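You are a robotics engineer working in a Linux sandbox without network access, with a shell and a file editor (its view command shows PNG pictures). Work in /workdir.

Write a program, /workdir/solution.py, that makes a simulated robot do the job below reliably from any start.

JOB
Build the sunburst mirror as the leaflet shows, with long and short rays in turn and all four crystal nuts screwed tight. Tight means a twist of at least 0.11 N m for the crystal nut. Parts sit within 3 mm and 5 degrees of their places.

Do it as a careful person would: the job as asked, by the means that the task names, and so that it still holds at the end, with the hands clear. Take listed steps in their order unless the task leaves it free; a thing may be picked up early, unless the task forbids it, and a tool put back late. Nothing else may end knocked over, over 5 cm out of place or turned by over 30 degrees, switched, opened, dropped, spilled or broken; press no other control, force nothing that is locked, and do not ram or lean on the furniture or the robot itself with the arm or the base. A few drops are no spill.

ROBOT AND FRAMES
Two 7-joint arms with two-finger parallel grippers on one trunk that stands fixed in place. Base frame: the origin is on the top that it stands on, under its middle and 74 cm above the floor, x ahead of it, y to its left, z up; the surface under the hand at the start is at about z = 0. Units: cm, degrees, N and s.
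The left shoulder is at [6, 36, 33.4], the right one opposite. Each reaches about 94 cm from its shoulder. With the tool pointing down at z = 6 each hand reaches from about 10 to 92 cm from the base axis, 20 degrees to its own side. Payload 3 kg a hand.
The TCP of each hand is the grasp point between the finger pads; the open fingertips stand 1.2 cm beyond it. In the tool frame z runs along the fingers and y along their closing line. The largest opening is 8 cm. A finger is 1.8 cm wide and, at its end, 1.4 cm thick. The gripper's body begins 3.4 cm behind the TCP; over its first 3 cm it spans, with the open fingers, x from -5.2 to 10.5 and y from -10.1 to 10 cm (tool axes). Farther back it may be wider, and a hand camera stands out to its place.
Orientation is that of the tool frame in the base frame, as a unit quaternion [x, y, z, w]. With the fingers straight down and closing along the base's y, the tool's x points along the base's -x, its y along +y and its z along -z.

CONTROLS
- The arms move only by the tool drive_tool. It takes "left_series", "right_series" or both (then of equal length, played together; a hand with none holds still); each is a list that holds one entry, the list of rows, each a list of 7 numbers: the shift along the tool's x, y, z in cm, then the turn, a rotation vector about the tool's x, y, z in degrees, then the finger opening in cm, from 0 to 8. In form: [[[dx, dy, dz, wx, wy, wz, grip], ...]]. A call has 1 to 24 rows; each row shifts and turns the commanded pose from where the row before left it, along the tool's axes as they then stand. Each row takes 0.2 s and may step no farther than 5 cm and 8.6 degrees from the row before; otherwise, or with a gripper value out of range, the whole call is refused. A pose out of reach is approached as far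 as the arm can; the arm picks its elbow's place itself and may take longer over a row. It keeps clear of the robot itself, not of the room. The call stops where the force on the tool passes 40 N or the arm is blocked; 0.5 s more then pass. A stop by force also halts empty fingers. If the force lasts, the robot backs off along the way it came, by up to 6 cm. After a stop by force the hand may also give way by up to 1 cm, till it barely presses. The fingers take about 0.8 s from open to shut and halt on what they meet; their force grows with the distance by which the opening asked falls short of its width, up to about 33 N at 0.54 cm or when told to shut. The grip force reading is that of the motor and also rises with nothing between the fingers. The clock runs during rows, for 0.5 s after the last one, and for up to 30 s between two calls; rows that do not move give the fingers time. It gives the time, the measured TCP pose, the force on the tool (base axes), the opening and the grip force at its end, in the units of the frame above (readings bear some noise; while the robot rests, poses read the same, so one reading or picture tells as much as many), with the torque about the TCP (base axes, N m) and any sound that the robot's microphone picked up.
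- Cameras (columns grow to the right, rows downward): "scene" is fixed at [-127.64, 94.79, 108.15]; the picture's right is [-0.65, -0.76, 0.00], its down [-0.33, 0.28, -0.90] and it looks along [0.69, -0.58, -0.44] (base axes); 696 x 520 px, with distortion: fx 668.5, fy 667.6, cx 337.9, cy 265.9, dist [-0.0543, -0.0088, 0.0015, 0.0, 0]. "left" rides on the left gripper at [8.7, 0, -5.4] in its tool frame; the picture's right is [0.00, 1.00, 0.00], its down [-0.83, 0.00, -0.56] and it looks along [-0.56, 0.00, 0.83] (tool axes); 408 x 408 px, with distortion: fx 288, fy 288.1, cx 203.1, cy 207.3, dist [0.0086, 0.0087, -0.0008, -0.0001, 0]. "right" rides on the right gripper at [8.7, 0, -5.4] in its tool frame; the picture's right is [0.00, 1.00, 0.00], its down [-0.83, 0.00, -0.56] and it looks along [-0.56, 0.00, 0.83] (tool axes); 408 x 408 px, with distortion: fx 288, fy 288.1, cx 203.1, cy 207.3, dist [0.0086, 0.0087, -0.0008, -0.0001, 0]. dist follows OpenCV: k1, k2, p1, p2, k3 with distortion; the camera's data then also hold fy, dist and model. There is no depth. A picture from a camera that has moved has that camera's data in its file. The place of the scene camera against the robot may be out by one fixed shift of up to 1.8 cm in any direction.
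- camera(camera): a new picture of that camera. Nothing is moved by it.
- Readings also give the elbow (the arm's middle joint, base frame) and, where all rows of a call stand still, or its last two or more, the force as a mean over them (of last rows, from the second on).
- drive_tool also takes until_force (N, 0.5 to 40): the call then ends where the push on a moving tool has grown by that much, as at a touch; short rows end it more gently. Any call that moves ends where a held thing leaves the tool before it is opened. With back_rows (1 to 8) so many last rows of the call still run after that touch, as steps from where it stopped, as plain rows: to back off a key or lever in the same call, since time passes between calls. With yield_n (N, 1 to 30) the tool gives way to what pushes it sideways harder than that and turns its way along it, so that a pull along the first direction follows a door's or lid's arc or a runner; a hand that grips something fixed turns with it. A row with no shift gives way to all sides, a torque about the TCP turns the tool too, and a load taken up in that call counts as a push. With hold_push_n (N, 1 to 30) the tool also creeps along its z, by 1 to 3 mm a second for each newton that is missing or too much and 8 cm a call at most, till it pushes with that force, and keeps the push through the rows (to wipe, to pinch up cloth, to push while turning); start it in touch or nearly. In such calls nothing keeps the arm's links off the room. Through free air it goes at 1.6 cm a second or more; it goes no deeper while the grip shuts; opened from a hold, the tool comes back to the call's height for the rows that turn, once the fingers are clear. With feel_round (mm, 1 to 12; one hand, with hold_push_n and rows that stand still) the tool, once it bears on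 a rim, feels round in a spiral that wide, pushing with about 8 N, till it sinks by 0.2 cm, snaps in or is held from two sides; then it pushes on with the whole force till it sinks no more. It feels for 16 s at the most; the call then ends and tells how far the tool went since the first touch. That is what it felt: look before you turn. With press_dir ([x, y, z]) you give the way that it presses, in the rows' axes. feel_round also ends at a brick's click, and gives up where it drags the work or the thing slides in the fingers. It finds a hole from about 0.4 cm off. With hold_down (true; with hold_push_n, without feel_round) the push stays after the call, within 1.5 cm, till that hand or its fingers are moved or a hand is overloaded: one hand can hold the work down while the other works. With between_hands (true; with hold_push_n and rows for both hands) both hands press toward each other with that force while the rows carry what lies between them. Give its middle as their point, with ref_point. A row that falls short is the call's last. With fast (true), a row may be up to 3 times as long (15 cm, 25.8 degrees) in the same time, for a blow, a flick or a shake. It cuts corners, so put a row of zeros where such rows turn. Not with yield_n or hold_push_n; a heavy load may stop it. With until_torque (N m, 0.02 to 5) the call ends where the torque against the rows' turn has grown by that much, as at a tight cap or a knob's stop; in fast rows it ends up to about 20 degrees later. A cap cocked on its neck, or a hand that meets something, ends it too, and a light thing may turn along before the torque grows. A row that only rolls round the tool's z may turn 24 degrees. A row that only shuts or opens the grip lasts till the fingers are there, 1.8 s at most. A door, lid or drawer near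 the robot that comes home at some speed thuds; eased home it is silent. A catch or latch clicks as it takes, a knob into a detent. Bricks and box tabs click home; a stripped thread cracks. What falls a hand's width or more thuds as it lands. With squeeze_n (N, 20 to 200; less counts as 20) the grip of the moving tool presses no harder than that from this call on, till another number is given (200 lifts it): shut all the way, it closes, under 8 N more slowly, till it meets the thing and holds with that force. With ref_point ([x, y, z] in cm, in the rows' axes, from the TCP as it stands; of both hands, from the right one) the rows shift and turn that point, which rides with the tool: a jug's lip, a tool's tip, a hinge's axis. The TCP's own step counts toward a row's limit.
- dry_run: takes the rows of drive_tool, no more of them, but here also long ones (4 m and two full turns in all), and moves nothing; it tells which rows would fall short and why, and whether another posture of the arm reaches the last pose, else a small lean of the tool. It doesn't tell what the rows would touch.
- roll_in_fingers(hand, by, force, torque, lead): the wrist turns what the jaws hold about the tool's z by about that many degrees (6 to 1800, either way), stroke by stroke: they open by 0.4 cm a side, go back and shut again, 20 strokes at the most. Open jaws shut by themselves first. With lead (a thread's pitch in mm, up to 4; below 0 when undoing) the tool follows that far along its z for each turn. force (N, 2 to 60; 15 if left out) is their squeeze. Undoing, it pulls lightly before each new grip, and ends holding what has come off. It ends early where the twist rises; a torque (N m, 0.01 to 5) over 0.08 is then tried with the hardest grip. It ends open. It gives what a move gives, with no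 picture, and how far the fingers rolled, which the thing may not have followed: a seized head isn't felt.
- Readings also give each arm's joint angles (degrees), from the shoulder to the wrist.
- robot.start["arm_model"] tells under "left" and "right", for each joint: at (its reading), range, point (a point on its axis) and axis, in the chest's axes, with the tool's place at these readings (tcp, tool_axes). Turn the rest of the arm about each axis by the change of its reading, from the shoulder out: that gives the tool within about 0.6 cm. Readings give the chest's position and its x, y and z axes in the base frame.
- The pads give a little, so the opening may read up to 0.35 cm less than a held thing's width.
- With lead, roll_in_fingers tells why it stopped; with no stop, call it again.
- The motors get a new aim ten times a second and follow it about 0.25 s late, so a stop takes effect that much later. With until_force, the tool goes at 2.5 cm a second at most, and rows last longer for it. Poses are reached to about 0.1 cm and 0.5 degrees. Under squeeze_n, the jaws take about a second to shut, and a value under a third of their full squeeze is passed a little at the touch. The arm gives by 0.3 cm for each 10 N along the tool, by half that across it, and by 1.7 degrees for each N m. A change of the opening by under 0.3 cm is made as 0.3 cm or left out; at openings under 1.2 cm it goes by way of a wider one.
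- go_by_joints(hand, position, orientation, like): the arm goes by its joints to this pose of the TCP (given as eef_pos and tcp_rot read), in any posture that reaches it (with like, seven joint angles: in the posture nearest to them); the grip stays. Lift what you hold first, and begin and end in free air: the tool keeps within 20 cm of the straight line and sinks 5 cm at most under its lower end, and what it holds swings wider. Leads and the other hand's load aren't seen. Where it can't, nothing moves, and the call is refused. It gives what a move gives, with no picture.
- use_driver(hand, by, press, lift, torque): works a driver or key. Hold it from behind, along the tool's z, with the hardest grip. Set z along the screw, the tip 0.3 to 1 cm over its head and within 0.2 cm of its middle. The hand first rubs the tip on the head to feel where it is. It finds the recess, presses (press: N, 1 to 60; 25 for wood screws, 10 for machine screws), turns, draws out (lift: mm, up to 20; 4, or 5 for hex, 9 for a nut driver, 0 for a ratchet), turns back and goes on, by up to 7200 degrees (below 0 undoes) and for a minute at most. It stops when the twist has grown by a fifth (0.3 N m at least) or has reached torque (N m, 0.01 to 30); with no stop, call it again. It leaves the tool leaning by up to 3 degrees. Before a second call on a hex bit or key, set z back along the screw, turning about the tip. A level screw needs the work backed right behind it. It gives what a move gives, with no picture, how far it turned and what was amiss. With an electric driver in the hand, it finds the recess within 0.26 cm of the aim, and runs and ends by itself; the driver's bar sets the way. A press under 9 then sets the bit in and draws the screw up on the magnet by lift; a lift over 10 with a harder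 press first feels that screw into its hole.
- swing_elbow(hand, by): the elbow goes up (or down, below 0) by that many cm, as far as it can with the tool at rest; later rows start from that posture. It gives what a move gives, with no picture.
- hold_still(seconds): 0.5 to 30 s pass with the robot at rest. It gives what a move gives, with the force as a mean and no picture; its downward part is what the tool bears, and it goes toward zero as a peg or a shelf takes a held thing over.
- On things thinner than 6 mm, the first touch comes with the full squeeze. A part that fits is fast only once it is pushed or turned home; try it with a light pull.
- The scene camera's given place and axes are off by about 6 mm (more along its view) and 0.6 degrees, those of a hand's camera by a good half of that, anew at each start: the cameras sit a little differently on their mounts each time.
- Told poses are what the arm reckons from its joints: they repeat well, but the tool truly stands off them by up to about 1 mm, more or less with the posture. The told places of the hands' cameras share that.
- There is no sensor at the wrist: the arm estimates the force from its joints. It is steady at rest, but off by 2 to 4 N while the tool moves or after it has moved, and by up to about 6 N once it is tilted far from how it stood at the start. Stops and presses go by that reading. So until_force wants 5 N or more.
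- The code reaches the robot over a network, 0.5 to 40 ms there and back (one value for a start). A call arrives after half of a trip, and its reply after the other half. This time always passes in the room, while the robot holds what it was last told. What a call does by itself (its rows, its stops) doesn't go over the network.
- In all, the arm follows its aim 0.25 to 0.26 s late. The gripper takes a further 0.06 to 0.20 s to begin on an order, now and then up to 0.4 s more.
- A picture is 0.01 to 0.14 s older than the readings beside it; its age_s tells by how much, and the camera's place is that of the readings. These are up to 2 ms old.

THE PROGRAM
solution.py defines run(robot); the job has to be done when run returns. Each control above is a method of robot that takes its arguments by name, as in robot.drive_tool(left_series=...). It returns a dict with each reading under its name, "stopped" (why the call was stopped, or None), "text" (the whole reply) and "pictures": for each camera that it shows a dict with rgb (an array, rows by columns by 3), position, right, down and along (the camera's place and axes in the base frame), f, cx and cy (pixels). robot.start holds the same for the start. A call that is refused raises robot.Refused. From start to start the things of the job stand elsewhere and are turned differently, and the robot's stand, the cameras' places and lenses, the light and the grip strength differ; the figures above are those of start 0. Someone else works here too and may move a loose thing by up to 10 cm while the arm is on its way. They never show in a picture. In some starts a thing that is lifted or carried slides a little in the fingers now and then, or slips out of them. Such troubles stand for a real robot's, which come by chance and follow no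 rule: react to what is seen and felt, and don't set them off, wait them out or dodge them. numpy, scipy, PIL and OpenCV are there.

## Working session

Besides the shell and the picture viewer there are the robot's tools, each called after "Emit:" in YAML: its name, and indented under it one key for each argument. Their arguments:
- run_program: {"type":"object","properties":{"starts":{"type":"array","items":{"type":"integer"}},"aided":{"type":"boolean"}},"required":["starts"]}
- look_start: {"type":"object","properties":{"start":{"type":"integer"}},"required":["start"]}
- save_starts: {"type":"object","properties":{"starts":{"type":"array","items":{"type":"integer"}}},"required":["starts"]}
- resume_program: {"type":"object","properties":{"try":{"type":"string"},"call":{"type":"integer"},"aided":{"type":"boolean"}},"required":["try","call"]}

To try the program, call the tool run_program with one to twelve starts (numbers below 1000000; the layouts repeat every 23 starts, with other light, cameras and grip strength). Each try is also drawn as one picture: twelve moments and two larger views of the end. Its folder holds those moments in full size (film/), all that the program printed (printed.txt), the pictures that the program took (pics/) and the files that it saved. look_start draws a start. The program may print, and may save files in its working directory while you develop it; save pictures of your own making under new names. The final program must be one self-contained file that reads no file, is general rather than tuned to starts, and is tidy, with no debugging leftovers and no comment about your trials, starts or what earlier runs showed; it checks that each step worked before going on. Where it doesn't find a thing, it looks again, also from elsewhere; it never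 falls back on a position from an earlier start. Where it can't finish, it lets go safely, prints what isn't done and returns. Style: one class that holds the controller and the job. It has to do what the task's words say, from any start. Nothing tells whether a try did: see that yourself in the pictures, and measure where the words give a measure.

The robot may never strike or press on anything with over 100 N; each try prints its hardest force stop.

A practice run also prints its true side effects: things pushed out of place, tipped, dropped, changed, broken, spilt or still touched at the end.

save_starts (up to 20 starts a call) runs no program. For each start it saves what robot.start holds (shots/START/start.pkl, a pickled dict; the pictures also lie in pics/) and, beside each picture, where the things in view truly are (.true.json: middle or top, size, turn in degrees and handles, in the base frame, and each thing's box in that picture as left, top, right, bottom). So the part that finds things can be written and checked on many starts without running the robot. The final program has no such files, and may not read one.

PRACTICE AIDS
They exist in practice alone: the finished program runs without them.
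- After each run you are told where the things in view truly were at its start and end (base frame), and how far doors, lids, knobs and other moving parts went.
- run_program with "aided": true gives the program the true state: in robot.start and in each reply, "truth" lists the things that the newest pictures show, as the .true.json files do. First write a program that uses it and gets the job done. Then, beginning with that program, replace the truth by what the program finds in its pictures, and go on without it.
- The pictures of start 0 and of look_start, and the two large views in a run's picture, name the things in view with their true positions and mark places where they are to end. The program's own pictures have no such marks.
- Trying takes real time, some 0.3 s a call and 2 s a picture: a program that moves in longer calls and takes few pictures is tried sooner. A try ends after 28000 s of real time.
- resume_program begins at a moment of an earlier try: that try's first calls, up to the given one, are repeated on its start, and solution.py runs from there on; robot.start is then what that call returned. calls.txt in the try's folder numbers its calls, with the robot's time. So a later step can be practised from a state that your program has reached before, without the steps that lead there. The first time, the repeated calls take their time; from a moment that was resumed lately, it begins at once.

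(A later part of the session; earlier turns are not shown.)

Emit:
run_program:
  starts: [25,35,38,39,40,43,44,46,49,51,55,59]

```text
start 25: the program ran to its end; ended at 1704 s after 823 calls; force stops 0; side effects: none; picture: runs/017_start25/film.png
truly, at the start (base frame, cm): backing disc middle [26.1, -35.0, 1.7], turned -121.0 degrees; long gold ray middle [16.0, -10.4, 0.6], turned 104.0 degrees; short silver ray middle [21.5, -12.7, 0.6], turned 99.0 degrees; long gold ray middle [27.2, -7.0, 0.6], turned 97.0 degrees; short silver ray middle [32.1, -10.4, 0.6], turned 95.0 degrees; long gold ray middle [36.4, -11.2, 0.6], turned 98.0 degrees; short silver ray middle [49.4, -10.0, 0.6], turned 79.0 degrees; long gold ray middle [8.0, -57.6, 0.6], turned -111.0 degrees; short silver ray middle [22.5, -55.6, 0.6], turned -83.0 degrees; long gold ray middle [26.9, -60.1, 0.6], turned -90.0 degrees; short silver ray middle [30.9, -57.3, 0.6], turned -79.0 degrees; long gold ray middle [37.2, -57.2, 0.6], turned -94.0 degrees; short silver ray middle [41.2, -56.9, 0.6], turned -90.0 degrees; gold-rimmed mirror middle [38.6, -73.1, 0.8], turned -118.0 degrees; copper bezel middle [26.1, 12.4, 0.8], turned -112.0 degrees; crystal nut middle [21.5, -71.0, 1.6], turned -90.0 degrees
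truly, at the end (base frame, cm): backing disc middle [34.8, -3.9, 1.7], turned -121.0 degrees; long gold ray middle [24.8, -3.9, 1.2], turned -179.0 degrees; short silver ray middle [42.3, 0.4, 1.2], turned 29.0 degrees; long gold ray middle [44.9, -3.9, 1.2], turned 0.0 degrees; short silver ray middle [35.0, 4.7, 1.2], turned 88.0 degrees; long gold ray middle [40.0, 4.8, 1.2], turned 60.0 degrees; short silver ray middle [27.5, 0.5, 1.2], turned 149.0 degrees; long gold ray middle [29.8, -12.5, 1.2], turned -120.0 degrees; short silver ray middle [34.8, -12.5, 1.2], turned -91.0 degrees; long gold ray middle [30.0, 4.9, 1.2], turned 119.0 degrees; short silver ray middle [27.4, -8.1, 1.2], turned -150.0 degrees; gold-rimmed mirror middle [34.9, -3.8, 2.6], turned -31.0 degrees; copper bezel middle [34.7, -3.7, 2.9], turned -121.0 degrees; crystal nut middle [36.4, 1.6, 4.1], turned -19.0 degrees; crystal nut middle [21.6, -2.0, 1.0], turned -54.0 degrees; crystal nut middle [40.3, -5.4, 4.1], turned -119.0 degrees
RuntimeError: the nuts would not get tight
t 1703.6 fitted 18 cpu 94

start 35: the program ran to its end; ended at 709 s after 544 calls; force stops 0; side effects: none; picture: runs/017_start35/film.png
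truly, at the start (base frame, cm): backing disc middle [30.9, -42.7, 1.7], turned -77.0 degrees; long gold ray middle [15.1, -22.8, 0.6], turned 72.0 degrees; short silver ray middle [22.2, -19.1, 0.6], turned 93.0 degrees; long gold ray middle [27.7, -21.2, 0.6], turned 98.0 degrees; short silver ray middle [32.0, -16.2, 0.6], turned 96.0 degrees; long gold ray middle [35.6, -17.5, 0.6], turned 90.0 degrees; short silver ray middle [41.4, -21.6, 0.6], turned 77.0 degrees; long gold ray middle [10.0, -62.7, 0.6], turned -62.0 degrees; short silver ray middle [21.3, -63.3, 0.6], turned -88.0 degrees; long gold ray middle [17.2, -69.7, 0.6], turned -85.0 degrees; short silver ray middle [30.1, -68.3, 0.6], turned -95.0 degrees; long gold ray middle [36.0, -62.8, 0.6], turned -90.0 degrees; short silver ray middle [40.7, -69.8, 0.6], turned -96.0 degrees; gold-rimmed mirror middle [43.7, -83.2, 0.8], turned -91.0 degrees; copper bezel middle [24.9, 2.3, 0.8], turned -109.0 degrees; crystal nut middle [8.3, -80.2, 1.6], turned -61.0 degrees
truly, at the end (base frame, cm): backing disc middle [43.3, -3.3, 1.7], turned -31.0 degrees; long gold ray middle [36.6, -14.5, 1.0], turned -129.0 degrees; short silver ray middle [22.2, -19.1, 0.6], turned 93.0 degrees; long gold ray middle [48.3, -12.0, 1.2], turned -61.0 degrees; short silver ray middle [7.2, -70.2, 0.6], turned -88.0 degrees; long gold ray middle [48.4, 5.4, 1.2], turned 59.0 degrees; short silver ray middle [49.4, -75.0, 0.6], turned -42.0 degrees; long gold ray middle [33.2, -3.2, 1.2], turned 180.0 degrees; short silver ray middle [21.3, -63.3, 0.6], turned -88.0 degrees; long gold ray middle [38.4, 5.4, 1.2], turned 119.0 degrees; short silver ray middle [30.1, -68.3, 0.6], turned -95.0 degrees; long gold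 ray middle [53.3, -3.3, 1.2], turned -1.0 degrees; short silver ray middle [40.7, -69.8, 0.6], turned -96.0 degrees; gold-rimmed mirror middle [43.7, -83.2, 0.8], turned -91.0 degrees; copper bezel middle [15.0, 1.4, 0.8], turned -83.0 degrees; crystal nut middle [8.3, -80.2, 1.6], turned -61.0 degrees
RuntimeError: a long ray was not found
t 708.8 fitted 5 cpu 75

start 38: the program ran to its end; ended at 1769 s after 792 calls; force stops 2, the hardest at 50 N; side effects: none; picture: runs/017_start38/film.png
truly, at the start (base frame, cm): backing disc middle [25.6, -33.6, 1.7], turned -109.0 degrees; long gold ray middle [9.2, -10.8, 0.6], turned 84.0 degrees; short silver ray middle [31.6, -12.8, 0.6], turned 89.0 degrees; long gold ray middle [36.2, -8.4, 0.6], turned 90.0 degrees; short silver ray middle [40.1, -4.3, 0.6], turned 95.0 degrees; long gold ray middle [6.6, -52.1, 0.6], turned -69.0 degrees; short silver ray middle [16.5, -59.8, 0.6], turned -83.0 degrees; long gold ray middle [28.0, -56.4, 0.6], turned -101.0 degrees; short silver ray middle [33.7, -53.3, 0.6], turned -92.0 degrees; long gold ray middle [37.4, -58.8, 0.6], turned -87.0 degrees; short silver ray middle [41.5, -44.8, 0.6], turned -93.0 degrees; gold-rimmed mirror middle [40.9, -74.6, 0.8], turned -95.0 degrees; crystal nut middle [6.1, -67.1, 1.6], turned -56.0 degrees; crystal nut middle [23.8, -66.0, 1.6], turned -81.0 degrees; crystal nut middle [24.9, -70.5, 1.6], turned -108.0 degrees; crystal nut middle [31.3, -73.2, 1.6], turned -104.0 degrees
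truly, at the end (base frame, cm): backing disc middle [22.9, 10.5, 1.7], turned -101.0 degrees; long gold ray middle [20.9, 0.5, 1.2], turned -102.0 degrees; short silver ray middle [28.5, 16.8, 1.2], turned 49.0 degrees; long gold ray middle [32.4, 13.7, 1.2], turned 19.0 degrees; short silver ray middle [31.3, 8.8, 1.2], turned -12.0 degrees; long gold ray middle [24.9, 20.4, 1.2], turned 79.0 degrees; short silver ray middle [20.2, 18.5, 1.2], turned 108.0 degrees; long gold ray middle [13.4, 7.3, 1.2], turned -162.0 degrees; short silver ray middle [14.4, 12.2, 1.2], turned 168.0 degrees; long gold ray middle [15.4, 17.1, 1.2], turned 138.0 degrees; short silver ray middle [25.6, 2.4, 1.2], turned -71.0 degrees; long gold ray middle [30.4, 3.9, 1.2], turned -41.0 degrees; short silver ray middle [17.3, 4.0, 1.2], turned -131.0 degrees; gold-rimmed mirror middle [22.9, 10.5, 2.6], turned 11.0 degrees; copper bezel middle [22.9, 10.5, 2.9], turned 168.0 degrees; crystal nut middle [23.2, 4.8, 4.1], turned -171.0 degrees
t 1768.6 fitted 18 cpu 104

start 39: the program ran to its end; ended at 456 s after 356 calls; force stops 0; side effects: none; picture: runs/017_start39/film.png
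truly, at the start (base frame, cm): backing disc middle [31.3, 19.6, 1.7], turned -78.0 degrees; short silver ray middle [20.2, 48.7, 0.6], turned 112.0 degrees; long gold ray middle [28.0, 47.3, 0.6], turned 83.0 degrees; short silver ray middle [35.0, 38.5, 0.6], turned 94.0 degrees; long gold ray middle [36.5, 50.7, 0.6], turned 94.0 degrees; short silver ray middle [41.7, 50.9, 0.6], turned 102.0 degrees; long gold ray middle [18.6, -0.2, 0.6], turned -85.0 degrees; short silver ray middle [23.8, -2.4, 0.6], turned -89.0 degrees; long gold ray middle [27.4, -3.7, 0.6], turned -86.0 degrees; short silver ray middle [31.4, -6.0, 0.6], turned -86.0 degrees; long gold ray middle [37.5, -6.6, 0.6], turned -92.0 degrees; short silver ray middle [43.9, -5.8, 0.6], turned -88.0 degrees; gold-rimmed mirror middle [39.8, -20.9, 0.8], turned -94.0 degrees; copper bezel middle [20.9, 66.0, 0.8], turned -71.0 degrees; crystal nut middle [15.7, -9.8, 1.6], turned -89.0 degrees; crystal nut middle [11.8, -21.5, 1.6], turned -119.0 degrees
truly, at the end (base frame, cm): backing disc middle [28.3, -0.5, 1.7], turned -116.0 degrees; long gold ray middle [12.3, 47.5, 0.6], turned 117.0 degrees; short silver ray middle [20.2, 48.7, 0.6], turned 112.0 degrees; long gold ray middle [18.3, -1.3, 1.2], turned -176.0 degrees; short silver ray middle [35.0, 38.5, 0.6], turned 94.0 degrees; long gold ray middle [32.7, 8.5, 1.2], turned 64.0 degrees; short silver ray middle [41.7, 50.9, 0.6], turned 102.0 degrees; long gold ray middle [34.0, -8.7, 1.2], turned -56.0 degrees; short silver ray middle [30.7, 59.8, 0.6], turned 43.0 degrees; long gold ray middle [38.3, 0.3, 1.2], turned 4.0 degrees; short silver ray middle [48.9, -11.8, 0.6], turned -73.0 degrees; long gold ray middle [24.0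, -9.5, 1.2], turned -116.0 degrees; short silver ray middle [55.1, -11.4, 0.6], turned -44.0 degrees; gold-rimmed mirror middle [42.5, -23.0, 0.8], turned -38.0 degrees; copper bezel middle [20.9, 66.0, 0.8], turned -71.0 degrees; crystal nut middle [22.3, -21.6, 1.6], turned -26.0 degrees
RuntimeError: a long ray lies where it can't be reached
t 456.1 fitted 5 cpu 63

start 40: the program ran to its end; ended at 606 s after 433 calls; force stops 1, the hardest at 47 N; side effects: none; picture: runs/017_start40/film.png
truly, at the start (base frame, cm): backing disc middle [27.8, 19.0, 1.7], turned -85.0 degrees; long gold ray middle [17.7, 38.7, 0.6], turned 98.0 degrees; short silver ray middle [22.4, 42.0, 0.6], turned 85.0 degrees; long gold ray middle [27.5, 43.5, 0.6], turned 89.0 degrees; short silver ray middle [31.4, 43.7, 0.6], turned 85.0 degrees; long gold ray middle [37.2, 45.6, 0.6], turned 88.0 degrees; short silver ray middle [42.8, 38.2, 0.6], turned 86.0 degrees; long gold ray middle [12.3, 3.5, 0.6], turned -100.0 degrees; short silver ray middle [19.8, -1.8, 0.6], turned -98.0 degrees; long gold ray middle [27.1, -3.8, 0.6], turned -83.0 degrees; short silver ray middle [32.8, -7.6, 0.6], turned -91.0 degrees; long gold ray middle [37.8, -5.8, 0.6], turned -89.0 degrees; short silver ray middle [42.7, -5.3, 0.6], turned -97.0 degrees; gold-rimmed mirror middle [38.0, -25.9, 0.8], turned -85.0 degrees; copper bezel middle [27.1, 63.2, 0.8], turned -119.0 degrees; crystal nut middle [15.4, -20.0, 1.6], turned -92.0 degrees
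truly, at the end (base frame, cm): backing disc middle [24.0, 3.0, 1.7], turned -147.0 degrees; long gold ray middle [17.7, 38.7, 0.6], turned 98.0 degrees; short silver ray middle [22.4, 42.0, 0.6], turned 85.0 degrees; long gold ray middle [19.1, 3.6, 2.4], turned -121.0 degrees; short silver ray middle [31.4, 43.7, 0.6], turned 85.0 degrees; long gold ray middle [32.9, -1.6, 1.2], turned -27.0 degrees; long gold ray middle [12.3, 3.5, 0.6], turned -100.0 degrees; short silver ray middle [7.7, -14.1, 0.6], turned -114.0 degrees; long gold ray middle [24.6, -7.1, 1.2], turned -86.0 degrees; short silver ray middle [36.2, 56.3, 0.6], turned 33.0 degrees; long gold ray middle [15.6, -2.7, 1.2], turned -144.0 degrees; gold-rimmed mirror middle [46.5, 64.1, 0.8], turned 65.0 degrees; copper bezel middle [27.1, 63.2, 0.8], turned -119.0 degrees; crystal nut middle [15.4, -20.0, 1.6], turned -92.0 degrees; crystal nut middle [10.6, -20.1, 1.6], turned -67.0 degrees
RuntimeError: a nut lies where it can't be reached
t 606.4 fitted 3 cpu 75

start 43: the program ran to its end; ended at 1536 s after 1337 calls; force stops 0; side effects: none; picture: runs/017_start43/film.png
truly, at the start (base frame, cm): backing disc middle [29.3, 24.9, 1.7], turned -75.0 degrees; long gold ray middle [16.1, 48.9, 0.6], turned 56.0 degrees; short silver ray middle [22.7, 54.2, 0.6], turned 84.0 degrees; long gold ray middle [26.8, 45.3, 0.6], turned 93.0 degrees; short silver ray middle [31.1, 54.6, 0.6], turned 98.0 degrees; long gold ray middle [36.7, 53.6, 0.6], turned 78.0 degrees; short silver ray middle [44.9, 43.9, 0.6], turned 68.0 degrees; long gold ray middle [10.1, 1.0, 0.6], turned -106.0 degrees; short silver ray middle [22.8, 4.7, 0.6], turned -85.0 degrees; long gold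 ray middle [28.2, -0.6, 0.6], turned -97.0 degrees; short silver ray middle [32.8, 3.0, 0.6], turned -91.0 degrees; long gold ray middle [37.4, -0.5, 0.6], turned -91.0 degrees; short silver ray middle [41.8, 6.3, 0.6], turned -79.0 degrees; gold-rimmed mirror middle [48.2, -12.6, 0.8], turned -121.0 degrees; copper bezel middle [17.6, 70.1, 0.8], turned -108.0 degrees; crystal nut middle [26.5, -20.7, 1.6], turned -66.0 degrees
truly, at the end (base frame, cm): backing disc middle [43.0, 64.2, 1.7], turned -33.0 degrees; long gold ray middle [32.9, 64.8, 1.2], turned 177.0 degrees; short silver ray middle [50.7, 68.1, 1.2], turned 27.0 degrees; long gold ray middle [48.5, 72.7, 1.2], turned 57.0 degrees; short silver ray middle [50.3, 59.5, 1.2], turned -32.0 degrees; long gold ray middle [53.2, 63.6, 1.2], turned -3.0 degrees; short silver ray middle [43.5, 72.8, 1.2], turned 87.0 degrees; long gold ray middle [37.6, 55.8, 1.2], turned -123.0 degrees; long gold ray middle [38.5, 73.1, 1.2], turned 117.0 degrees; short silver ray middle [32.8, 3.0, 0.6], turned -91.0 degrees; long gold ray middle [47.7, 55.2, 1.2], turned -63.0 degrees; short silver ray middle [41.8, 6.3, 0.6], turned -79.0 degrees; gold-rimmed mirror middle [48.2, -12.6, 0.8], turned -121.0 degrees; copper bezel middle [17.6, 70.1, 0.8], turned -108.0 degrees; crystal nut middle [18.1, -12.3, 1.6], turned -61.0 degrees; crystal nut middle [26.5, -20.7, 1.6], turned -66.0 degrees
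RuntimeError: a short ray would not go in
t 1535.9 fitted 9 cpu 140

start 44: the program ran to its end; ended at 1716 s after 1159 calls; force stops 3, the hardest at 59 N; side effects: none; picture: runs/017_start44/film.png
truly, at the start (base frame, cm): backing disc middle [26.4, 18.1, 1.7], turned -80.0 degrees; long gold ray middle [15.7, 49.9, 0.6], turned 107.0 degrees; short silver ray middle [18.2, 36.3, 0.6], turned 123.0 degrees; long gold ray middle [27.5, 41.8, 0.6], turned 90.0 degrees; short silver ray middle [31.7, 42.4, 0.6], turned 98.0 degrees; long gold ray middle [36.1, 43.6, 0.6], turned 97.0 degrees; short silver ray middle [40.9, 48.5, 0.6], turned 96.0 degrees; long gold ray middle [10.9, -1.0, 0.6], turned -100.0 degrees; short silver ray middle [23.7, -2.4, 0.6], turned -94.0 degrees; long gold ray middle [17.4, -3.3, 0.6], turned -70.0 degrees; short silver ray middle [32.3, -6.1, 0.6], turned -76.0 degrees; long gold ray middle [27.7, -5.5, 0.6], turned -90.0 degrees; short silver ray middle [46.0, 0.1, 0.6], turned -66.0 degrees; gold-rimmed mirror middle [40.7, -17.9, 0.8], turned -93.0 degrees; copper bezel middle [32.2, 66.6, 0.8], turned -104.0 degrees; crystal nut middle [10.9, -16.2, 1.6], turned -60.0 degrees
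truly, at the end (base frame, cm): backing disc middle [40.8, -6.1, 1.7], turned -71.0 degrees; long gold ray middle [33.2, 0.5, 1.2], turned 139.0 degrees; short silver ray middle [37.9, 2.1, 1.2], turned 110.0 degrees; long gold ray middle [42.6, 3.8, 1.2], turned 79.0 degrees; short silver ray middle [32.4, -4.5, 1.2], turned 170.0 degrees; long gold ray middle [50.2, -2.7, 1.2], turned 19.0 degrees; short silver ray middle [46.4, 0.5, 1.2], turned 50.0 degrees; long gold ray middle [31.3, -9.5, 1.2], turned -161.0 degrees; short silver ray middle [35.2, -12.6, 1.2], turned -131.0 degrees; long gold ray middle [48.3, -12.7, 1.2], turned -42.0 degrees; short silver ray middle [49.1, -7.7, 1.2], turned -11.0 degrees; long gold ray middle [38.9, -16.0, 1.2], turned -100.0 degrees; short silver ray middle [43.6, -14.1, 1.2], turned -70.0 degrees; gold-rimmed mirror middle [40.8, -6.1, 2.7], turned -48.0 degrees; copper bezel middle [40.7, -6.1, 3.0], turned -160.0 degrees; crystal nut middle [10.9, -16.2, 1.6], turned -60.0 degrees
RuntimeError: a nut was not found
t 1716.4 fitted 15 cpu 233

start 46: the program ran to its end; ended at 1894 s after 862 calls; force stops 1, the hardest at 40 N; side effects: none; picture: runs/017_start46/film.png
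truly, at the start (base frame, cm): backing disc middle [28.7, -44.5, 1.7], turned -92.0 degrees; long gold ray middle [17.9, -26.0, 0.6], turned 106.0 degrees; short silver ray middle [23.9, -16.4, 0.6], turned 81.0 degrees; long gold ray middle [37.6, -18.9, 0.6], turned 88.0 degrees; short silver ray middle [43.0, -30.3, 0.6], turned 97.0 degrees; long gold ray middle [15.0, -58.8, 0.6], turned -95.0 degrees; short silver ray middle [20.9, -62.8, 0.6], turned -85.0 degrees; long gold ray middle [26.7, -65.4, 0.6], turned -93.0 degrees; short silver ray middle [30.4, -62.4, 0.6], turned -86.0 degrees; long gold ray middle [36.4, -68.5, 0.6], turned -97.0 degrees; short silver ray middle [41.5, -66.5, 0.6], turned -84.0 degrees; gold-rimmed mirror middle [36.7, -85.5, 0.8], turned -112.0 degrees; crystal nut middle [28.8, -74.8, 1.6], turned -54.0 degrees; crystal nut middle [15.4, -75.3, 1.6], turned -112.0 degrees; crystal nut middle [16.0, -70.5, 1.6], turned -83.0 degrees; crystal nut middle [22.0, -83.3, 1.6], turned -79.0 degrees
truly, at the end (base frame, cm): backing disc middle [28.4, -1.7, 1.7], turned -109.0 degrees; long gold ray middle [19.0, 1.6, 1.2], turned 161.0 degrees; short silver ray middle [22.8, 4.7, 1.2], turned 131.0 degrees; long gold ray middle [26.6, 8.1, 1.2], turned 101.0 degrees; short silver ray middle [31.2, 6.4, 1.2], turned 72.0 degrees; long gold ray middle [36.0, 4.9, 1.2], turned 42.0 degrees; short silver ray middle [25.6, -10.0, 1.2], turned -109.0 degrees; long gold ray middle [20.9, -8.3, 1.2], turned -139.0 degrees; short silver ray middle [20.0, -3.4, 1.2], turned -170.0 degrees; long gold ray middle [37.9, -4.9, 1.2], turned -18.0 degrees; short silver ray middle [36.8, -0.2, 1.2], turned 11.0 degrees; long gold ray middle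 [30.2, -11.6, 1.2], turned -80.0 degrees; short silver ray middle [34.0, -8.2, 1.2], turned -49.0 degrees; gold-rimmed mirror middle [28.4, -1.7, 2.6], turned -17.0 degrees; copper bezel middle [28.4, -1.8, 2.9], turned -20.0 degrees; crystal nut middle [28.8, 3.9, 4.1], turned 31.0 degrees
t 1894.3 fitted 18 cpu 111

start 49: the program ran to its end; ended at 262 s after 192 calls; force stops 2, the hardest at 99 N; side effects: none; picture: runs/017_start49/film.png
truly, at the start (base frame, cm): backing disc middle [30.9, -39.7, 1.7], turned -91.0 degrees; long gold ray middle [15.9, -19.0, 0.6], turned 76.0 degrees; short silver ray middle [22.3, -20.8, 0.6], turned 75.0 degrees; long gold ray middle [27.5, -18.7, 0.6], turned 84.0 degrees; short silver ray middle [32.5, -16.0, 0.6], turned 95.0 degrees; long gold ray middle [37.0, -19.3, 0.6], turned 92.0 degrees; short silver ray middle [41.8, -19.2, 0.6], turned 69.0 degrees; long gold ray middle [11.9, -68.8, 0.6], turned -104.0 degrees; short silver ray middle [16.8, -68.6, 0.6], turned -89.0 degrees; long gold ray middle [27.1, -60.1, 0.6], turned -91.0 degrees; short silver ray middle [30.9, -57.0, 0.6], turned -92.0 degrees; long gold ray middle [36.7, -64.2, 0.6], turned -86.0 degrees; short silver ray middle [41.3, -63.4, 0.6], turned -104.0 degrees; gold-rimmed mirror middle [43.0, -83.6, 0.8], turned -76.0 degrees; copper bezel middle [30.9, -2.1, 0.8], turned -85.0 degrees; crystal nut middle [11.4, -80.9, 1.6], turned -94.0 degrees
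truly, at the end (base frame, cm): backing disc middle [44.3, -37.5, 1.7], turned -99.0 degrees; short silver ray middle [22.3, -20.8, 0.6], turned 75.0 degrees; long gold ray middle [27.5, -18.7, 0.6], turned 84.0 degrees; short silver ray middle [32.5, -16.0, 0.6], turned 95.0 degrees; long gold ray middle [39.0, -11.0, 0.6], turned 61.0 degrees; short silver ray middle [44.9, -15.1, 0.6], turned 29.0 degrees; long gold ray middle [11.9, -68.8, 0.6], turned -104.0 degrees; short silver ray middle [16.8, -68.6, 0.6], turned -89.0 degrees; long gold ray middle [27.1, -60.1, 0.6], turned -91.0 degrees; short silver ray middle [30.9, -57.0, 0.6], turned -92.0 degrees; long gold ray middle [36.7, -64.2, 0.6], turned -86.0 degrees; short silver ray middle [41.3, -63.4, 0.6], turned -104.0 degrees; gold-rimmed mirror middle [43.0, -83.6, 0.8], turned -76.0 degrees; copper bezel middle [30.9, -2.1, 0.8], turned -85.0 degrees; crystal nut middle [11.4, -80.9, 1.6], turned -94.0 degrees; crystal nut middle [14.0, -86.2, 1.6], turned -52.0 degrees
RuntimeError: the backing disc was lost from sight
t 262.1 fitted 0 cpu 80

start 51: the program ran to its end; ended at 1672 s after 736 calls; force stops 1, the hardest at 40 N; side effects: none; picture: runs/017_start51/film.png
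truly, at the start (base frame, cm): backing disc middle [30.1, -30.3, 1.7], turned -84.0 degrees; long gold ray middle [28.8, -8.0, 0.6], turned 87.0 degrees; short silver ray middle [35.8, -8.1, 0.6], turned 96.0 degrees; long gold ray middle [47.1, -11.9, 0.6], turned 67.0 degrees; short silver ray middle [41.5, -5.7, 0.6], turned 91.0 degrees; long gold ray middle [15.4, -55.9, 0.6], turned -59.0 degrees; short silver ray middle [22.4, -60.5, 0.6], turned -99.0 degrees; long gold ray middle [26.5, -51.9, 0.6], turned -90.0 degrees; short silver ray middle [31.2, -54.2, 0.6], turned -97.0 degrees; long gold ray middle [37.3, -57.8, 0.6], turned -91.0 degrees; short silver ray middle [43.2, -50.4, 0.6], turned -93.0 degrees; gold-rimmed mirror middle [36.5, -72.4, 0.8], turned -98.0 degrees; copper bezel middle [23.5, 9.0, 0.8], turned -97.0 degrees; crystal nut middle [6.8, -65.1, 1.6], turned -128.0 degrees; crystal nut middle [19.2, -81.0, 1.6], turned -60.0 degrees; crystal nut middle [16.9, -71.0, 1.6], turned -127.0 degrees
truly, at the end (base frame, cm): backing disc middle [45.6, -6.2, 1.7], turned -46.0 degrees; long gold ray middle [38.3, -13.2, 1.2], turned -136.0 degrees; short silver ray middle [51.5, -12.5, 1.2], turned -46.0 degrees; long gold ray middle [52.8, 0.7, 1.2], turned 44.0 degrees; short silver ray middle [53.9, -4.3, 1.2], turned 13.0 degrees; long gold ray middle [55.2, -9.1, 1.2], turned -17.0 degrees; short silver ray middle [48.1, 2.0, 1.2], turned 74.0 degrees; long gold ray middle [35.9, -3.4, 1.2], turned 164.0 degrees; short silver ray middle [37.2, -8.2, 1.2], turned -167.0 degrees; long gold ray middle [43.2, 3.5, 1.2], turned 104.0 degrees; short silver ray middle [39.7, 0.1, 1.2], turned 134.0 degrees; long gold ray middle [48.0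, -16.0, 1.2], turned -76.0 degrees; short silver ray middle [43.1, -14.4, 1.2], turned -107.0 degrees; gold-rimmed mirror middle [45.6, -6.4, 2.6], turned -26.0 degrees; copper bezel middle [45.6, -6.3, 2.9], turned -137.0 degrees; crystal nut middle [42.6, -11.1, 4.1], turned 72.0 degrees
t 1671.6 fitted 18 cpu 95

start 55: the program ran to its end; ended at 1787 s after 826 calls; force stops 1, the hardest at 41 N; side effects: none; picture: runs/017_start55/film.png
truly, at the start (base frame, cm): backing disc middle [25.0, -33.0, 1.7], turned -74.0 degrees; long gold ray middle [17.5, -11.2, 0.6], turned 76.0 degrees; short silver ray middle [23.2, -8.2, 0.6], turned 89.0 degrees; long gold ray middle [26.6, -11.9, 0.6], turned 88.0 degrees; short silver ray middle [30.3, -13.5, 0.6], turned 93.0 degrees; long gold ray middle [36.1, -4.2, 0.6], turned 97.0 degrees; short silver ray middle [41.0, -12.8, 0.6], turned 85.0 degrees; long gold ray middle [12.6, -56.5, 0.6], turned -53.0 degrees; short silver ray middle [21.2, -55.9, 0.6], turned -85.0 degrees; long gold ray middle [27.3, -60.9, 0.6], turned -90.0 degrees; short silver ray middle [30.9, -52.0, 0.6], turned -92.0 degrees; long gold ray middle [36.6, -53.9, 0.6], turned -100.0 degrees; short silver ray middle [41.8, -55.4, 0.6], turned -94.0 degrees; gold-rimmed mirror middle [38.2, -74.1, 0.8], turned -89.0 degrees; copper bezel middle [19.4, 10.8, 0.8], turned -81.0 degrees; crystal nut middle [16.1, -71.7, 1.6], turned -111.0 degrees
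truly, at the end (base frame, cm): backing disc middle [26.5, 3.9, 1.7], turned -15.0 degrees; long gold ray middle [36.2, 6.6, 1.2], turned 16.0 degrees; short silver ray middle [24.2, 12.1, 1.2], turned 105.0 degrees; long gold ray middle [19.4, 10.9, 1.2], turned 135.0 degrees; short silver ray middle [32.5, 10.0, 1.2], turned 46.0 degrees; long gold ray middle [29.0, 13.6, 1.2], turned 75.0 degrees; short silver ray middle [20.5, -2.2, 1.2], turned -134.0 degrees; long gold ray middle [24.0, -5.9, 1.2], turned -104.0 degrees; short silver ray middle [18.2, 6.0, 1.2], turned 165.0 degrees; long gold ray middle [16.8, 1.2, 1.2], turned -164.0 degrees; short silver ray middle [28.7, -4.4, 1.2], turned -75.0 degrees; long gold ray middle [33.6, -3.1, 1.2], turned -44.0 degrees; short silver ray middle [34.7, 1.8, 1.2], turned -14.0 degrees; gold-rimmed mirror middle [26.5, 3.9, 2.6], turned 12.0 degrees; copper bezel middle [26.5, 3.8, 2.9], turned 165.0 degrees; crystal nut middle [20.8, 3.8, 4.1], turned 84.0 degrees
t 1787.1 fitted 18 cpu 95

start 59: the program ran to its end; ended at 1875 s after 844 calls; force stops 2, the hardest at 63 N; side effects: none; picture: runs/017_start59/film.png
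truly, at the start (base frame, cm): backing disc middle [30.9, -32.1, 1.7], turned -102.0 degrees; long gold ray middle [18.1, -6.8, 0.6], turned 71.0 degrees; short silver ray middle [11.5, -20.3, 0.6], turned 57.0 degrees; long gold ray middle [26.8, -7.2, 0.6], turned 94.0 degrees; short silver ray middle [32.2, -14.1, 0.6], turned 69.0 degrees; long gold ray middle [47.4, -11.8, 0.6], turned 98.0 degrees; short silver ray middle [38.1, -11.5, 0.6], turned 76.0 degrees; long gold ray middle [9.9, -56.2, 0.6], turned -69.0 degrees; short silver ray middle [22.7, -57.5, 0.6], turned -90.0 degrees; long gold ray middle [17.2, -54.3, 0.6], turned -108.0 degrees; short silver ray middle [32.5, -54.1, 0.6], turned -94.0 degrees; long gold ray middle [36.7, -57.6, 0.6], turned -92.0 degrees; short silver ray middle [41.9, -51.0, 0.6], turned -97.0 degrees; gold-rimmed mirror middle [35.3, -72.6, 0.8], turned -74.0 degrees; copper bezel middle [37.9, 11.9, 0.8], turned -125.0 degrees; crystal nut middle [27.1, -60.7, 1.6], turned -79.0 degrees
truly, at the end (base frame, cm): backing disc middle [38.8, -3.6, 1.7], turned -121.0 degrees; long gold ray middle [39.0, 6.5, 1.2], turned 89.0 degrees; short silver ray middle [30.3, -3.4, 1.2], turned 178.0 degrees; long gold ray middle [47.6, 1.2, 1.2], turned 28.0 degrees; short silver ray middle [47.3, -3.8, 1.2], turned -2.0 degrees; long gold ray middle [47.4, -8.8, 1.2], turned -31.0 degrees; short silver ray middle [43.3, 3.7, 1.2], turned 59.0 degrees; long gold ray middle [30.3, 1.6, 1.2], turned 148.0 degrees; short silver ray middle [34.7, 3.9, 1.2], turned 119.0 degrees; long gold ray middle [30.0, -8.4, 1.2], turned -151.0 degrees; short silver ray middle [42.9, -11.1, 1.2], turned -61.0 degrees; long gold ray middle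 [38.6, -13.7, 1.2], turned -92.0 degrees; short silver ray middle [34.4, -11.0, 1.2], turned -121.0 degrees; gold-rimmed mirror middle [38.8, -3.5, 2.6], turned 11.0 degrees; copper bezel middle [38.8, -3.6, 2.9], turned -122.0 degrees; crystal nut middle [40.4, 1.9, 4.1], turned -20.0 degrees
t 1874.5 fitted 18 cpu 101
```

```bash
cd /workdir && cat src/f_job.py | sed -n 480,910p
```

```text
        goal = part.pose @ grasp
        if not (self.move(goal @ pose(z=2.2)) and self.lower(goal)):
            self.move(goal @ pose(z=HOVER))
            return False
        grip = np.linalg.solve(self.hand, part.pose)
        self.set_fingers(0)
        if abs(self.width - HELD_WIDTH[part.kind]) > 0.33:
            self.set_fingers(APPROACH_OPENING[part.kind])
            self.move(goal @ pose(z=HOVER))
            return False
        self.loose = without(self.loose, part)
        self.held, part.grip = part, np.linalg.inv(grasp)
        part.grip[[0, 2], 3] = grip[[0, 2], 3]
        if part.kind in GEM_AT:
            part.grip = pose(*part.grip[:3, 3] * [1, 0, 1], pitch=-polar(self.arm, goal)[4])
        part.width = self.width
        self.move(goal @ pose(z=CARRY / goal[2, 2]), 1.2)
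        return self.still_held()

    def still_held(self):
        """Whether the part is still between the fingers. If not, it is looked for."""
        if not self.slipped:
            return True
        self.held, place = None, self.hand @ self.held.grip
        self.move(raised(self.hand, 4), 2.0)
        self.search(place)
        return False

    def keep_out(self):
        """The cells of the map that the disc needs: its way to the work spot and the room around that."""
        points, start = map_points()[..., :2], self.disc.pose[:2, 3]
        way = self.spot[:2, 3] - start
        along = np.clip((points - start) @ way / max(way @ way, 1e-6), 0, 1)
        reach = WORK_ROOM if self.fitted else PLATE_RADIUS + 2.5
        return ((np.linalg.norm(points - start - along[..., None] * way, axis=-1) < reach)
                | (np.linalg.norm(points - self.spot[:2, 3], axis=-1) < WORK_ROOM))

    def parking_places(self, shun):
        """Free poses on the table for the held part from which it is easy to take again, the nearest first."""
        part, heights, here = self.held, self.obstacles(), self.hand
        room, roomy = room_around((heights > 0) | self.keep_out() | shun), grown(heights, 0.75)
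        beneath = levelled(np.linalg.inv(levelled(np.linalg.inv(part.grip))))
        hemmed, options = np.maximum(12 - room_around(self.ground > 5), 0), []
        for radius, bearing, turn in itertools.product(range(34, 70, 2), range(-100, 101, 2), range(-50, 51, 25)):
            hand = from_polar(self.arm, radius, bearing, 0, turn)
            options.append((distance(hand, here) + 0.5 * distance(hand, self.spot) + 0.05 * abs(turn)
                            + 2 * hemmed[map_cells(hand[:3, 3])], hand))
        offered = []
        for _, hand in sorted(options, key=lambda option: option[0]):
            place = hand @ beneath
            goal = place @ np.linalg.inv(part.grip)
            if (room[map_cells(carry(place, underside(part.kind)))].min() > 2.0
                    and all(distance(place, other) > 4 for other in offered)
                    and self.is_free([goal, raised(goal, HOVER)], roomy, APPROACH_OPENING[part.kind])
                    and self.grasp_cost(part.kind, place, roomy) < 10):
                offered.append(place)
                yield place

    def park(self, shun=False):
        """Put the held part down on a free spot of the table."""
        part = self.held
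        place = self.approach((place, *(raised(place, height) @ np.linalg.inv(part.grip) for height in (CARRY, 0, 9)))
                              for place in self.parking_places(shun))
        if not self.still_held():
            return
        if place is None:
            raise RuntimeError(f"there is no room to put down a {part.kind}")
        self.measure_held(self.look())
        self.move(raised(place, 1.0) @ np.linalg.inv(part.grip))
        self.lower(raised(place, -0.03) @ np.linalg.inv(part.grip), 0.25)
        if self.still_held():
            part.pose = place
            self.loose.append(part)
            self.release()

    def release(self):
        kind, self.held = self.held.kind, None
        self.set_fingers(APPROACH_OPENING[kind])
        self.move(raised(self.hand, HOVER - 1), 2.5)

    def measure_held(self, view):
        """Measure how the part sits in the fingers, where it may have slid. False if it can't be made out."""
        part = self.held
        guesses = [(0, 0.06, 1), (0, 0.3, 1), (0, 0.1, 6), (0.4, 0.3, 3), (-0.4, 0.3, 3)]
        fit = first_good(fit_edges([view], part.kind, view.hand @ pose(x=shift) @ part.grip, (0.3, 0.3, slid, tipped, tipped, 2),
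                                   (10, 6, 4, 2.5, 2)) for shift, slid, tipped in guesses)
        if fit.quality < 0.6:
            return False
        part.grip = np.linalg.solve(view.hand, fit.pose)
        return True

    def free_up(self, part, *waiting):
        """For a part that can't be gripped, move a neighbour away or draw the part out. False if neither helps."""
        neighbours = [other for other in without(self.loose, part) if runs_into(footprint(part), other, 3)]
        if self.grasp_cost(part.kind, part.pose, self.obstacles([part] + neighbours)) < NO_GRASP <= self.effort(part):
            if self.clear_away(neighbours, footprint(part), part, *waiting):
                return True
        plans = sorted(itertools.islice(self.drags(part), 10 if part.kind in GEM_AT else 0), key=lambda plan: len(plan[3]))
        for touch, shift, swept, blockers in plans[:3] if waiting else plans:
            if self.clear_away(blockers, swept, part, *waiting) if blockers else self.draw_out(part, touch, shift):
                return True
        return not waiting and any(self.draw_out(part, touch, shift) for touch, shift, _, _ in plans)

    def clear_away(self, parts, points, *waiting):
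        """Take a step toward moving parts away from some points. False if that can't be done."""
        if len(without(parts, *waiting)) < len(parts):
            return False
        part = min(parts, key=self.effort)
        if self.effort(part) >= NO_GRASP:
            return self.free_up(part, *waiting)
        zone = np.zeros(MAP_SHAPE)
        zone[map_cells(points[points[:, 2] < 4])] = 1
        if self.pick(part):
            self.park(grown(zone, 3) > 0)
        return True

    def fingertip_touches(self, ray, heights):
        """Poses of the shut hand that press a fingertip on a ray, the most upright first."""
        touches = []
        for pitch, x, turn in itertools.product((10, -10, 22, -20, 32, 42, 50), (2.3, 3.6, 0.9, -0.6),
                                                (0, -20, 20, -40, 40, -65, 65)):
            spot = ray.pose @ pose(x, 0, RAY_TOP)
            tip = pose(*spot[:3, 3], polar(self.arm, spot)[1] + turn, pitch)
            touch = tip @ pose(-0.9 * np.sign(pitch), 0, 1.2)
            if self.is_free([touch @ pose(z=height) for height in np.linspace(0, HOVER, 6)], heights, 0):
                touches.append((abs(pitch) + 8 * abs(x - 2.3) + 0.15 * abs(turn), touch))
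        return [touch for _, touch in sorted(touches, key=lambda option: option[0])]

    def drags(self, ray):
        """Ways to draw a ray to where it is easy to grip, or else away from the arm's base, the shortest first.

        Each is the touch, the shift, the points that ray and hand pass, and the loose parts in their way.
        """
        fixed, others = self.obstacles(self.loose), without(self.loose, ray)
        touches, roomy, options = self.fingertip_touches(ray, fixed)[:12], grown(fixed, 0.75), []
        for angle, length in itertools.product(range(0, 360, 15), range(4, 26, 3)):
            shift = pose(*carry(pose(yaw=angle), [length, 0, 0]))
            swept = np.vstack([footprint(ray) + shift[:3, 3] * done / length for done in np.arange(2, length + 0.1, 0.5)])
            if not fixed[map_cells(swept)].any():
                options.append((length + 20 * sum(runs_into(swept, part, 1.0) for part in others), shift, swept))
        options.sort(key=lambda option: option[0])
        for helps in (lambda place: self.grasp_cost(ray.kind, place, roomy) < 28,
                      lambda place: distance(ray.pose, self.arm.base) + 3.5 < distance(place, self.arm.base) < 26):
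            for _, shift, swept in (option for option in options[:80] if touches and helps(option[1] @ ray.pose)):
                plans = []
                for touch in touches:
                    path = through(touch @ pose(z=HOVER), touch, shift @ touch, shift @ touch @ pose(z=HOVER))
                    points = np.vstack([swept] + [carry(place, hand_points(0)) for place in path])
                    plans.append(([part for part in others if runs_into(points, part, 0.8)], touch, path, points))
                for blockers, touch, path, points in sorted(plans, key=lambda plan: len(plan[0])):
                    if self.is_free(path, fixed, 0):
                        yield touch, shift, points, blockers
                        break

    def draw_out(self, ray, touch, shift):
        """Press a fingertip on a ray and draw it along. False if the arm can't get there."""
        if not self.approach([(True, touch @ pose(z=HOVER), touch, shift @ touch)], 0):
            return False
        touch = np.linalg.solve(ray.pose, touch)
        if self.recognise(ray):
            touch = ray.pose @ touch
            self.move(raised(touch, 0.3), 2.0)
            press = dict(hold_push_n=8.0, press_dir=(-(touch @ HAND_TO_TOOL)[2, :3]).tolist())
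            self.drive([self.hand], rests=6, **press)
            self.move(shift @ self.hand, 1.0, **press)
            ray.pose = pose(*(self.hand - touch)[:2, 3]) @ ray.pose
            self.move(self.hand @ pose(z=HOVER))
            self.relocate(ray)
        return True

    # -------------------------------------------------------------- the disc

    def in_the_way(self):
        zone = self.keep_out()
        return [part for part in self.loose if zone[map_cells(footprint(part))].any()]

    def suits(self, place, room, slack=0.0):
        return (WORK_RADIUS[0] - slack <= distance(place, self.arm.base) <= WORK_RADIUS[1] + slack
                and room[map_cells(place[:3, 3])] >= WORK_ROOM - slack)

    def choose_spot(self, room):
        """The spot with room for the whole sunburst that takes the least clearing and sliding."""
        start, best = self.disc.pose, (np.inf, None)
        least = min(room[map_cells(start[:3, 3])] - 0.5, WORK_ROOM - 2 if self.fitted else PLATE_RADIUS + 1)
        points = [footprint(part) for part in self.loose]
        for radius, bearing in itertools.product(np.arange(*WORK_RADIUS, 1.5), range(-90, 91, 2)):
            spot = levelled(from_polar(self.arm, radius + 0.5, bearing, 0))
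            way = np.linspace(start[:3, 3], spot[:3, 3], 20)
            if self.suits(spot, room) and room[map_cells(way)].min() >= least:
                gaps = [np.linalg.norm(corners[:, None] - way, axis=-1).min(0) for corners in points]
                cost = (sum(gap[-1] < WORK_ROOM or gap.min() < PLATE_RADIUS + 2.5 for gap in gaps)
                        + 0.05 * distance(start, spot) - 0.3 * min(room[map_cells(spot[:3, 3])], WORK_ROOM + 2))
                best = min(best, (cost, spot), key=lambda option: option[0])
        if best[1] is None:
            raise RuntimeError("there is no room to build the mirror")
        return best[1]

    def slide_disc(self):
        """Pull the disc by a leading stud toward the work spot, with a finger squarely behind the stud."""
        way = self.spot[:3, 3] - levelled(self.disc.pose)[:3, 3]
        heading, heights, options = way / np.linalg.norm(way), self.obstacles(self.assembly()), []
        trailed = 1 - np.exp(-np.linalg.norm(way) / 20)
        for angle, pitch, side, askew in itertools.product(STUD_ANGLES, (0, 12, 22, 32), (90, -90), range(-60, 61, 15)):
            stud = self.disc.pose @ stud_at(angle)
            lever = (stud[:3, 3] - self.disc.pose[:3, 3]) / STUD_CIRCLE
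            lead = lever @ heading
            lever = (1 - trailed) * lever + trailed * heading
            end = self.spot[:3, 3] + STUD_CIRCLE * lever / np.linalg.norm(lever)
            yaw = np.degrees(np.arctan2(way[1], way[0])) + side + askew
            grasp, goal = (pose(*point[:2], STUD_TOP + 0.15, yaw, pitch) for point in (stud[:3, 3], end))
            if lead > 0:
                options.append((abs(askew) + 0.5 * pitch - 60 * lead + 0.1 * abs(polar(self.arm, grasp)[3]),
                                angle, grasp, goal))
        chosen = self.approach((((angle, grasp, goal), grasp @ pose(z=HOVER), grasp, goal)
                                for _, angle, grasp, goal in sorted(options, key=lambda option: option[0])
                                if self.is_free(straight(goal, grasp) + [grasp @ pose(z=HOVER)], heights, 2.0)),
                               APPROACH_OPENING["disc"])
        if chosen is None:
            raise RuntimeError("the disc can't be slid to where there is room")
        if not self.track_disc(self.look()):
            return
        angle, grasp, goal = chosen
        grasp[:2, 3] = (self.disc.pose @ stud_at(angle))[:2, 3]
        if self.move(grasp @ pose(z=2)) and self.lower(grasp):
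            self.set_fingers(0)
            if self.width > 0.2:
                self.move(raised(goal, 0.1), 0.8)
                self.disc.pose = pose(*(self.hand[:3, 3] - grasp[:3, 3])) @ self.disc.pose
            self.set_fingers(APPROACH_OPENING["disc"])
        self.move(self.hand @ pose(z=HOVER))

    def place_disc(self):
        """See to it that the disc stands within reach, with room for its rays."""
        room = room_around(self.ground > 0)
        for _ in range(40):
            if not self.all_known():
                self.search(self.hand)
            if self.suits(self.disc.pose, room, 1.3):
                self.spot = levelled(self.disc.pose)
            elif self.spot is None or not self.suits(self.spot, room):
                self.spot = self.choose_spot(room)
            blockers = self.in_the_way()
            if blockers:
                if self.pick(min(blockers, key=self.effort)):
                    self.park()
            elif distance(self.spot, self.disc.pose) > 0.01:
                self.slide_disc()
                self.find_disc()
            else:
                return
        raise RuntimeError("no room could be made for the mirror")

    def effort(self, part):
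        """How awkward it is to fetch a loose part."""
        return self.grasp_cost(part.kind, part.pose, self.obstacles([part])) + 0.2 * distance(part.pose, self.hand)

    # -------------------------------------------------------------- building

    def free_seats(self):
        """The free seats for the held part that the hand has room at, the handiest first."""
        part, heights = self.held, self.obstacles(self.assembly())
        wrist, options = polar(self.arm, self.hand)[3], []
        for seat in seats(part.kind):
            goal = self.above(seat, 0)
            if any(other.kind == part.kind and distance(other.seat, seat) < 1 for other in self.fitted):
                continue
            if part.kind == "mirror" and min(distance(goal, self.disc.pose @ stud_at(a)) for a in STUD_ANGLES) < 3.6:
                continue
            if self.is_free([goal, raised(goal, 4)], heights, APPROACH_OPENING[part.kind]):
                options.append((abs(polar(self.arm, goal)[3] - wrist / 2), seat))
        return [seat for _, seat in sorted(options, key=lambda option: option[0])]

    def above(self, seat, height):
        """The hand's pose that holds its part so high above a seat."""
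        return raised(self.disc.pose @ seat, height) @ np.linalg.inv(self.held.grip)

    def line_up(self, seat, height, tolerance):
        """Steer the held part by sight until it stands right above its seat. False if that fails."""
        for _ in range(4):
            view = self.look()
            if not (self.measure_held(view) and self.track_disc(view)):
                return False
            miss = offset(raised(self.disc.pose @ seat, height), self.hand @ self.held.grip)
            if np.linalg.norm(miss[:2]) < tolerance and abs(miss[2]) < 0.3 and np.linalg.norm(miss[3:]) < 1.5:
                return True
            self.move(self.above(seat, height), 1.5)
            tolerance += 0.05
        return False

    def sink(self, seat):
        """Lower the lined-up part onto its seat, feeling for the way in if it hangs. False if it doesn't get there."""
        part = self.held
        rest = THREAD_LENGTH if part.kind == "nut" else 0

        def is_down():
            return offset(self.disc.pose @ seat, self.hand @ part.grip)[2] - rest < 0.17

        stops = [self.above(seat, rest - 0.08)]
        if part.kind in GEM_AT:
            stops[:0] = self.above(seat @ HUB_CLEARANCE, 1.1), self.above(seat, 0.95)
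        self.drive(through(self.hand, *stops, step=0.08), 0.17, until_force=7.0)
        if not (is_down() or self.slipped):
            self.drive([self.hand], rests=4, hold_push_n=6.0, feel_round=2.5,
                       press_dir=(-(self.hand @ HAND_TO_TOOL)[2, :3]).tolist())
        return is_down() and not self.slipped and (part.kind == "nut" or self.is_seated(self.look(), part.kind, seat))

    def turn_nut(self, nut, turns):
        """Turn the nut between the fingers, by some turns at the most. True as soon as it holds the twist."""
        station = self.hand
        for _ in range(turns):
            self.call("roll_in_fingers", hand=self.side, by=360.0, force=15.0, torque=TWIST, lead=10 * THREAD_PITCH)
            self.opening = APPROACH_OPENING["nut"]
            nut.turned += abs(self.reading["fingers rolled"])
            if self.reading["stopped"]:
                return "twist" in self.reading["stopped"]
            self.move(pose(*station[:2, 3], self.nut_station(nut)[2, 3], yaw_of(self.hand)))
        return False

    def nut_station(self, nut):
        """Where the hand stands to turn a nut on its stud, with the fingertips above the bezel."""
        return raised(self.disc.pose @ nut.seat, NUT_GRIP + max(0.1, THREAD_LENGTH - THREAD_PITCH * nut.turned / 360))

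    def tighten(self, nut):
        """Turn a nut until it holds the twist. True if it did so without having moved."""
        bearing, heights = polar(self.arm, self.nut_station(nut))[1], self.obstacles(self.assembly())
        goals = [pose(*self.nut_station(nut)[:3, 3], bearing + self.arm.sense * turn) for turn in (0, 45, -45, 90)]
        if not self.approach(((True, raised(goal, 3), goal) for goal in goals
                              if self.is_free([goal], heights, APPROACH_OPENING["nut"])), APPROACH_OPENING["nut"]):
            return False
        if not self.track_disc(self.look()):
            self.find_disc()
            return False
        goal, before = pose(*self.nut_station(nut)[:3, 3], yaw_of(self.hand)), nut.turned
        holds = self.move(raised(goal, 2.5)) and self.lower(goal) and self.turn_nut(nut, 3)
        self.move(raised(self.hand, 3), 2.5)
        return holds and nut.turned - before < 40

    def tighten_nuts(self):
        """Go over the nuts crosswise until all four, one after the other, hold the twist without moving."""
        nuts = sorted((part for part in self.fitted if part.kind == "nut"), key=lambda nut: yaw_of(nut.seat))
        in_a_row = 0
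        for nut in [nuts[index] for index in (0, 2, 1, 3)] * 6:
            in_a_row = in_a_row + 1 if self.tighten(nut) else 0
            if in_a_row == len(nuts):
                return
        raise RuntimeError("the nuts would not get tight")

    def put_in(self):
        """Put the held part on its seat and check that it sits there."""
        part = self.held
        if part.kind == "nut" and tilt_of(part.grip) > 4:
            return self.park()
        if part.kind in GEM_AT:
            outsides, high, close, aside = (2.5, 0), CARRY + 0.2 - PLATE_TOP, 1.55, HUB_CLEARANCE
        else:
            outsides, high = (0,), STUD_TOP + 1.0 - seats(part.kind)[0][2, 3]
            close, aside = high - 0.55, np.eye(4)
        entries = [(seat, seat @ pose(x=outside)) for seat in self.free_seats() for outside in outsides]
        chosen = self.approach(((seat, entry), self.above(entry, high), self.above(seat, 0), self.above(seat, HOVER))
                               for seat, entry in entries)
        if not self.still_held():
            return
        if chosen is None:
            return self.park()
        seat, entry = chosen
        if self.line_up(entry, high, 0.4):
            for _ in range(3):
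                self.move(self.above(seat @ aside, close), 1.5)
                if self.slipped or not self.line_up(seat @ aside, close, 0.12):
                    break
                if self.sink(seat):
                    part.seat, part.turned = seat, 0
                    self.fitted.append(part)
                    if part.kind == "nut":
                        self.turn_nut(part, LOOSE_TURNS)
                    self.release()
                    return self.check_seated(part)
            if not self.slipped:
                self.drive(through(self.hand, self.above(seat, high), self.above(entry, high)), 1.5)
        if self.still_held():
            self.park()
        self.find_disc()

    def is_seated(self, view, kind, seat):
        """Whether a picture shows a part on its seat."""
        hub = carry(self.disc.pose, prism(((HUB_RADIUS, 0), (HUB_RADIUS, HUB_TOP))))
        fit = fit_edges([view], kind, self.disc.pose @ seat, (0.3, 0.3, 0.03, 0.2, 0.2, 3), (7, 4, 2.5, 2),
                        [hub] if kind in GEM_AT else ())
        return fit.quality > 0.55 and distance(fit.pose, self.disc.pose @ seat) < 0.27

    def check_seated(self, part):
        view = self.look()
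        return self.track_disc(view) and self.is_seated(view, part.kind, part.seat)

    def add(self, kind):
        """Bring one more part of a kind to its place."""
        wanted = len(self.fitted) + 1
        for _ in range(14):
            if kind in GEM_AT:
                self.place_disc()
            if not self.all_known():
                self.search(self.hand)
            if self.pick(min((part for part in self.loose if part.kind == kind), key=self.effort)):
                self.put_in()
            if len(self.fitted) == wanted:
                return
        raise RuntimeError(f"a {kind} would not go in")

    def build(self):
        self.choose_arm()
        self.survey()
        self.calibrate_close()
        self.place_disc()
        self.calibrate_close()
        for kind, count in KIT.items():
            for _ in range(count):
                self.add(kind)
        self.tighten_nuts()
        self.rise()


def run(robot):
    SunburstBuilder(robot).build()
```

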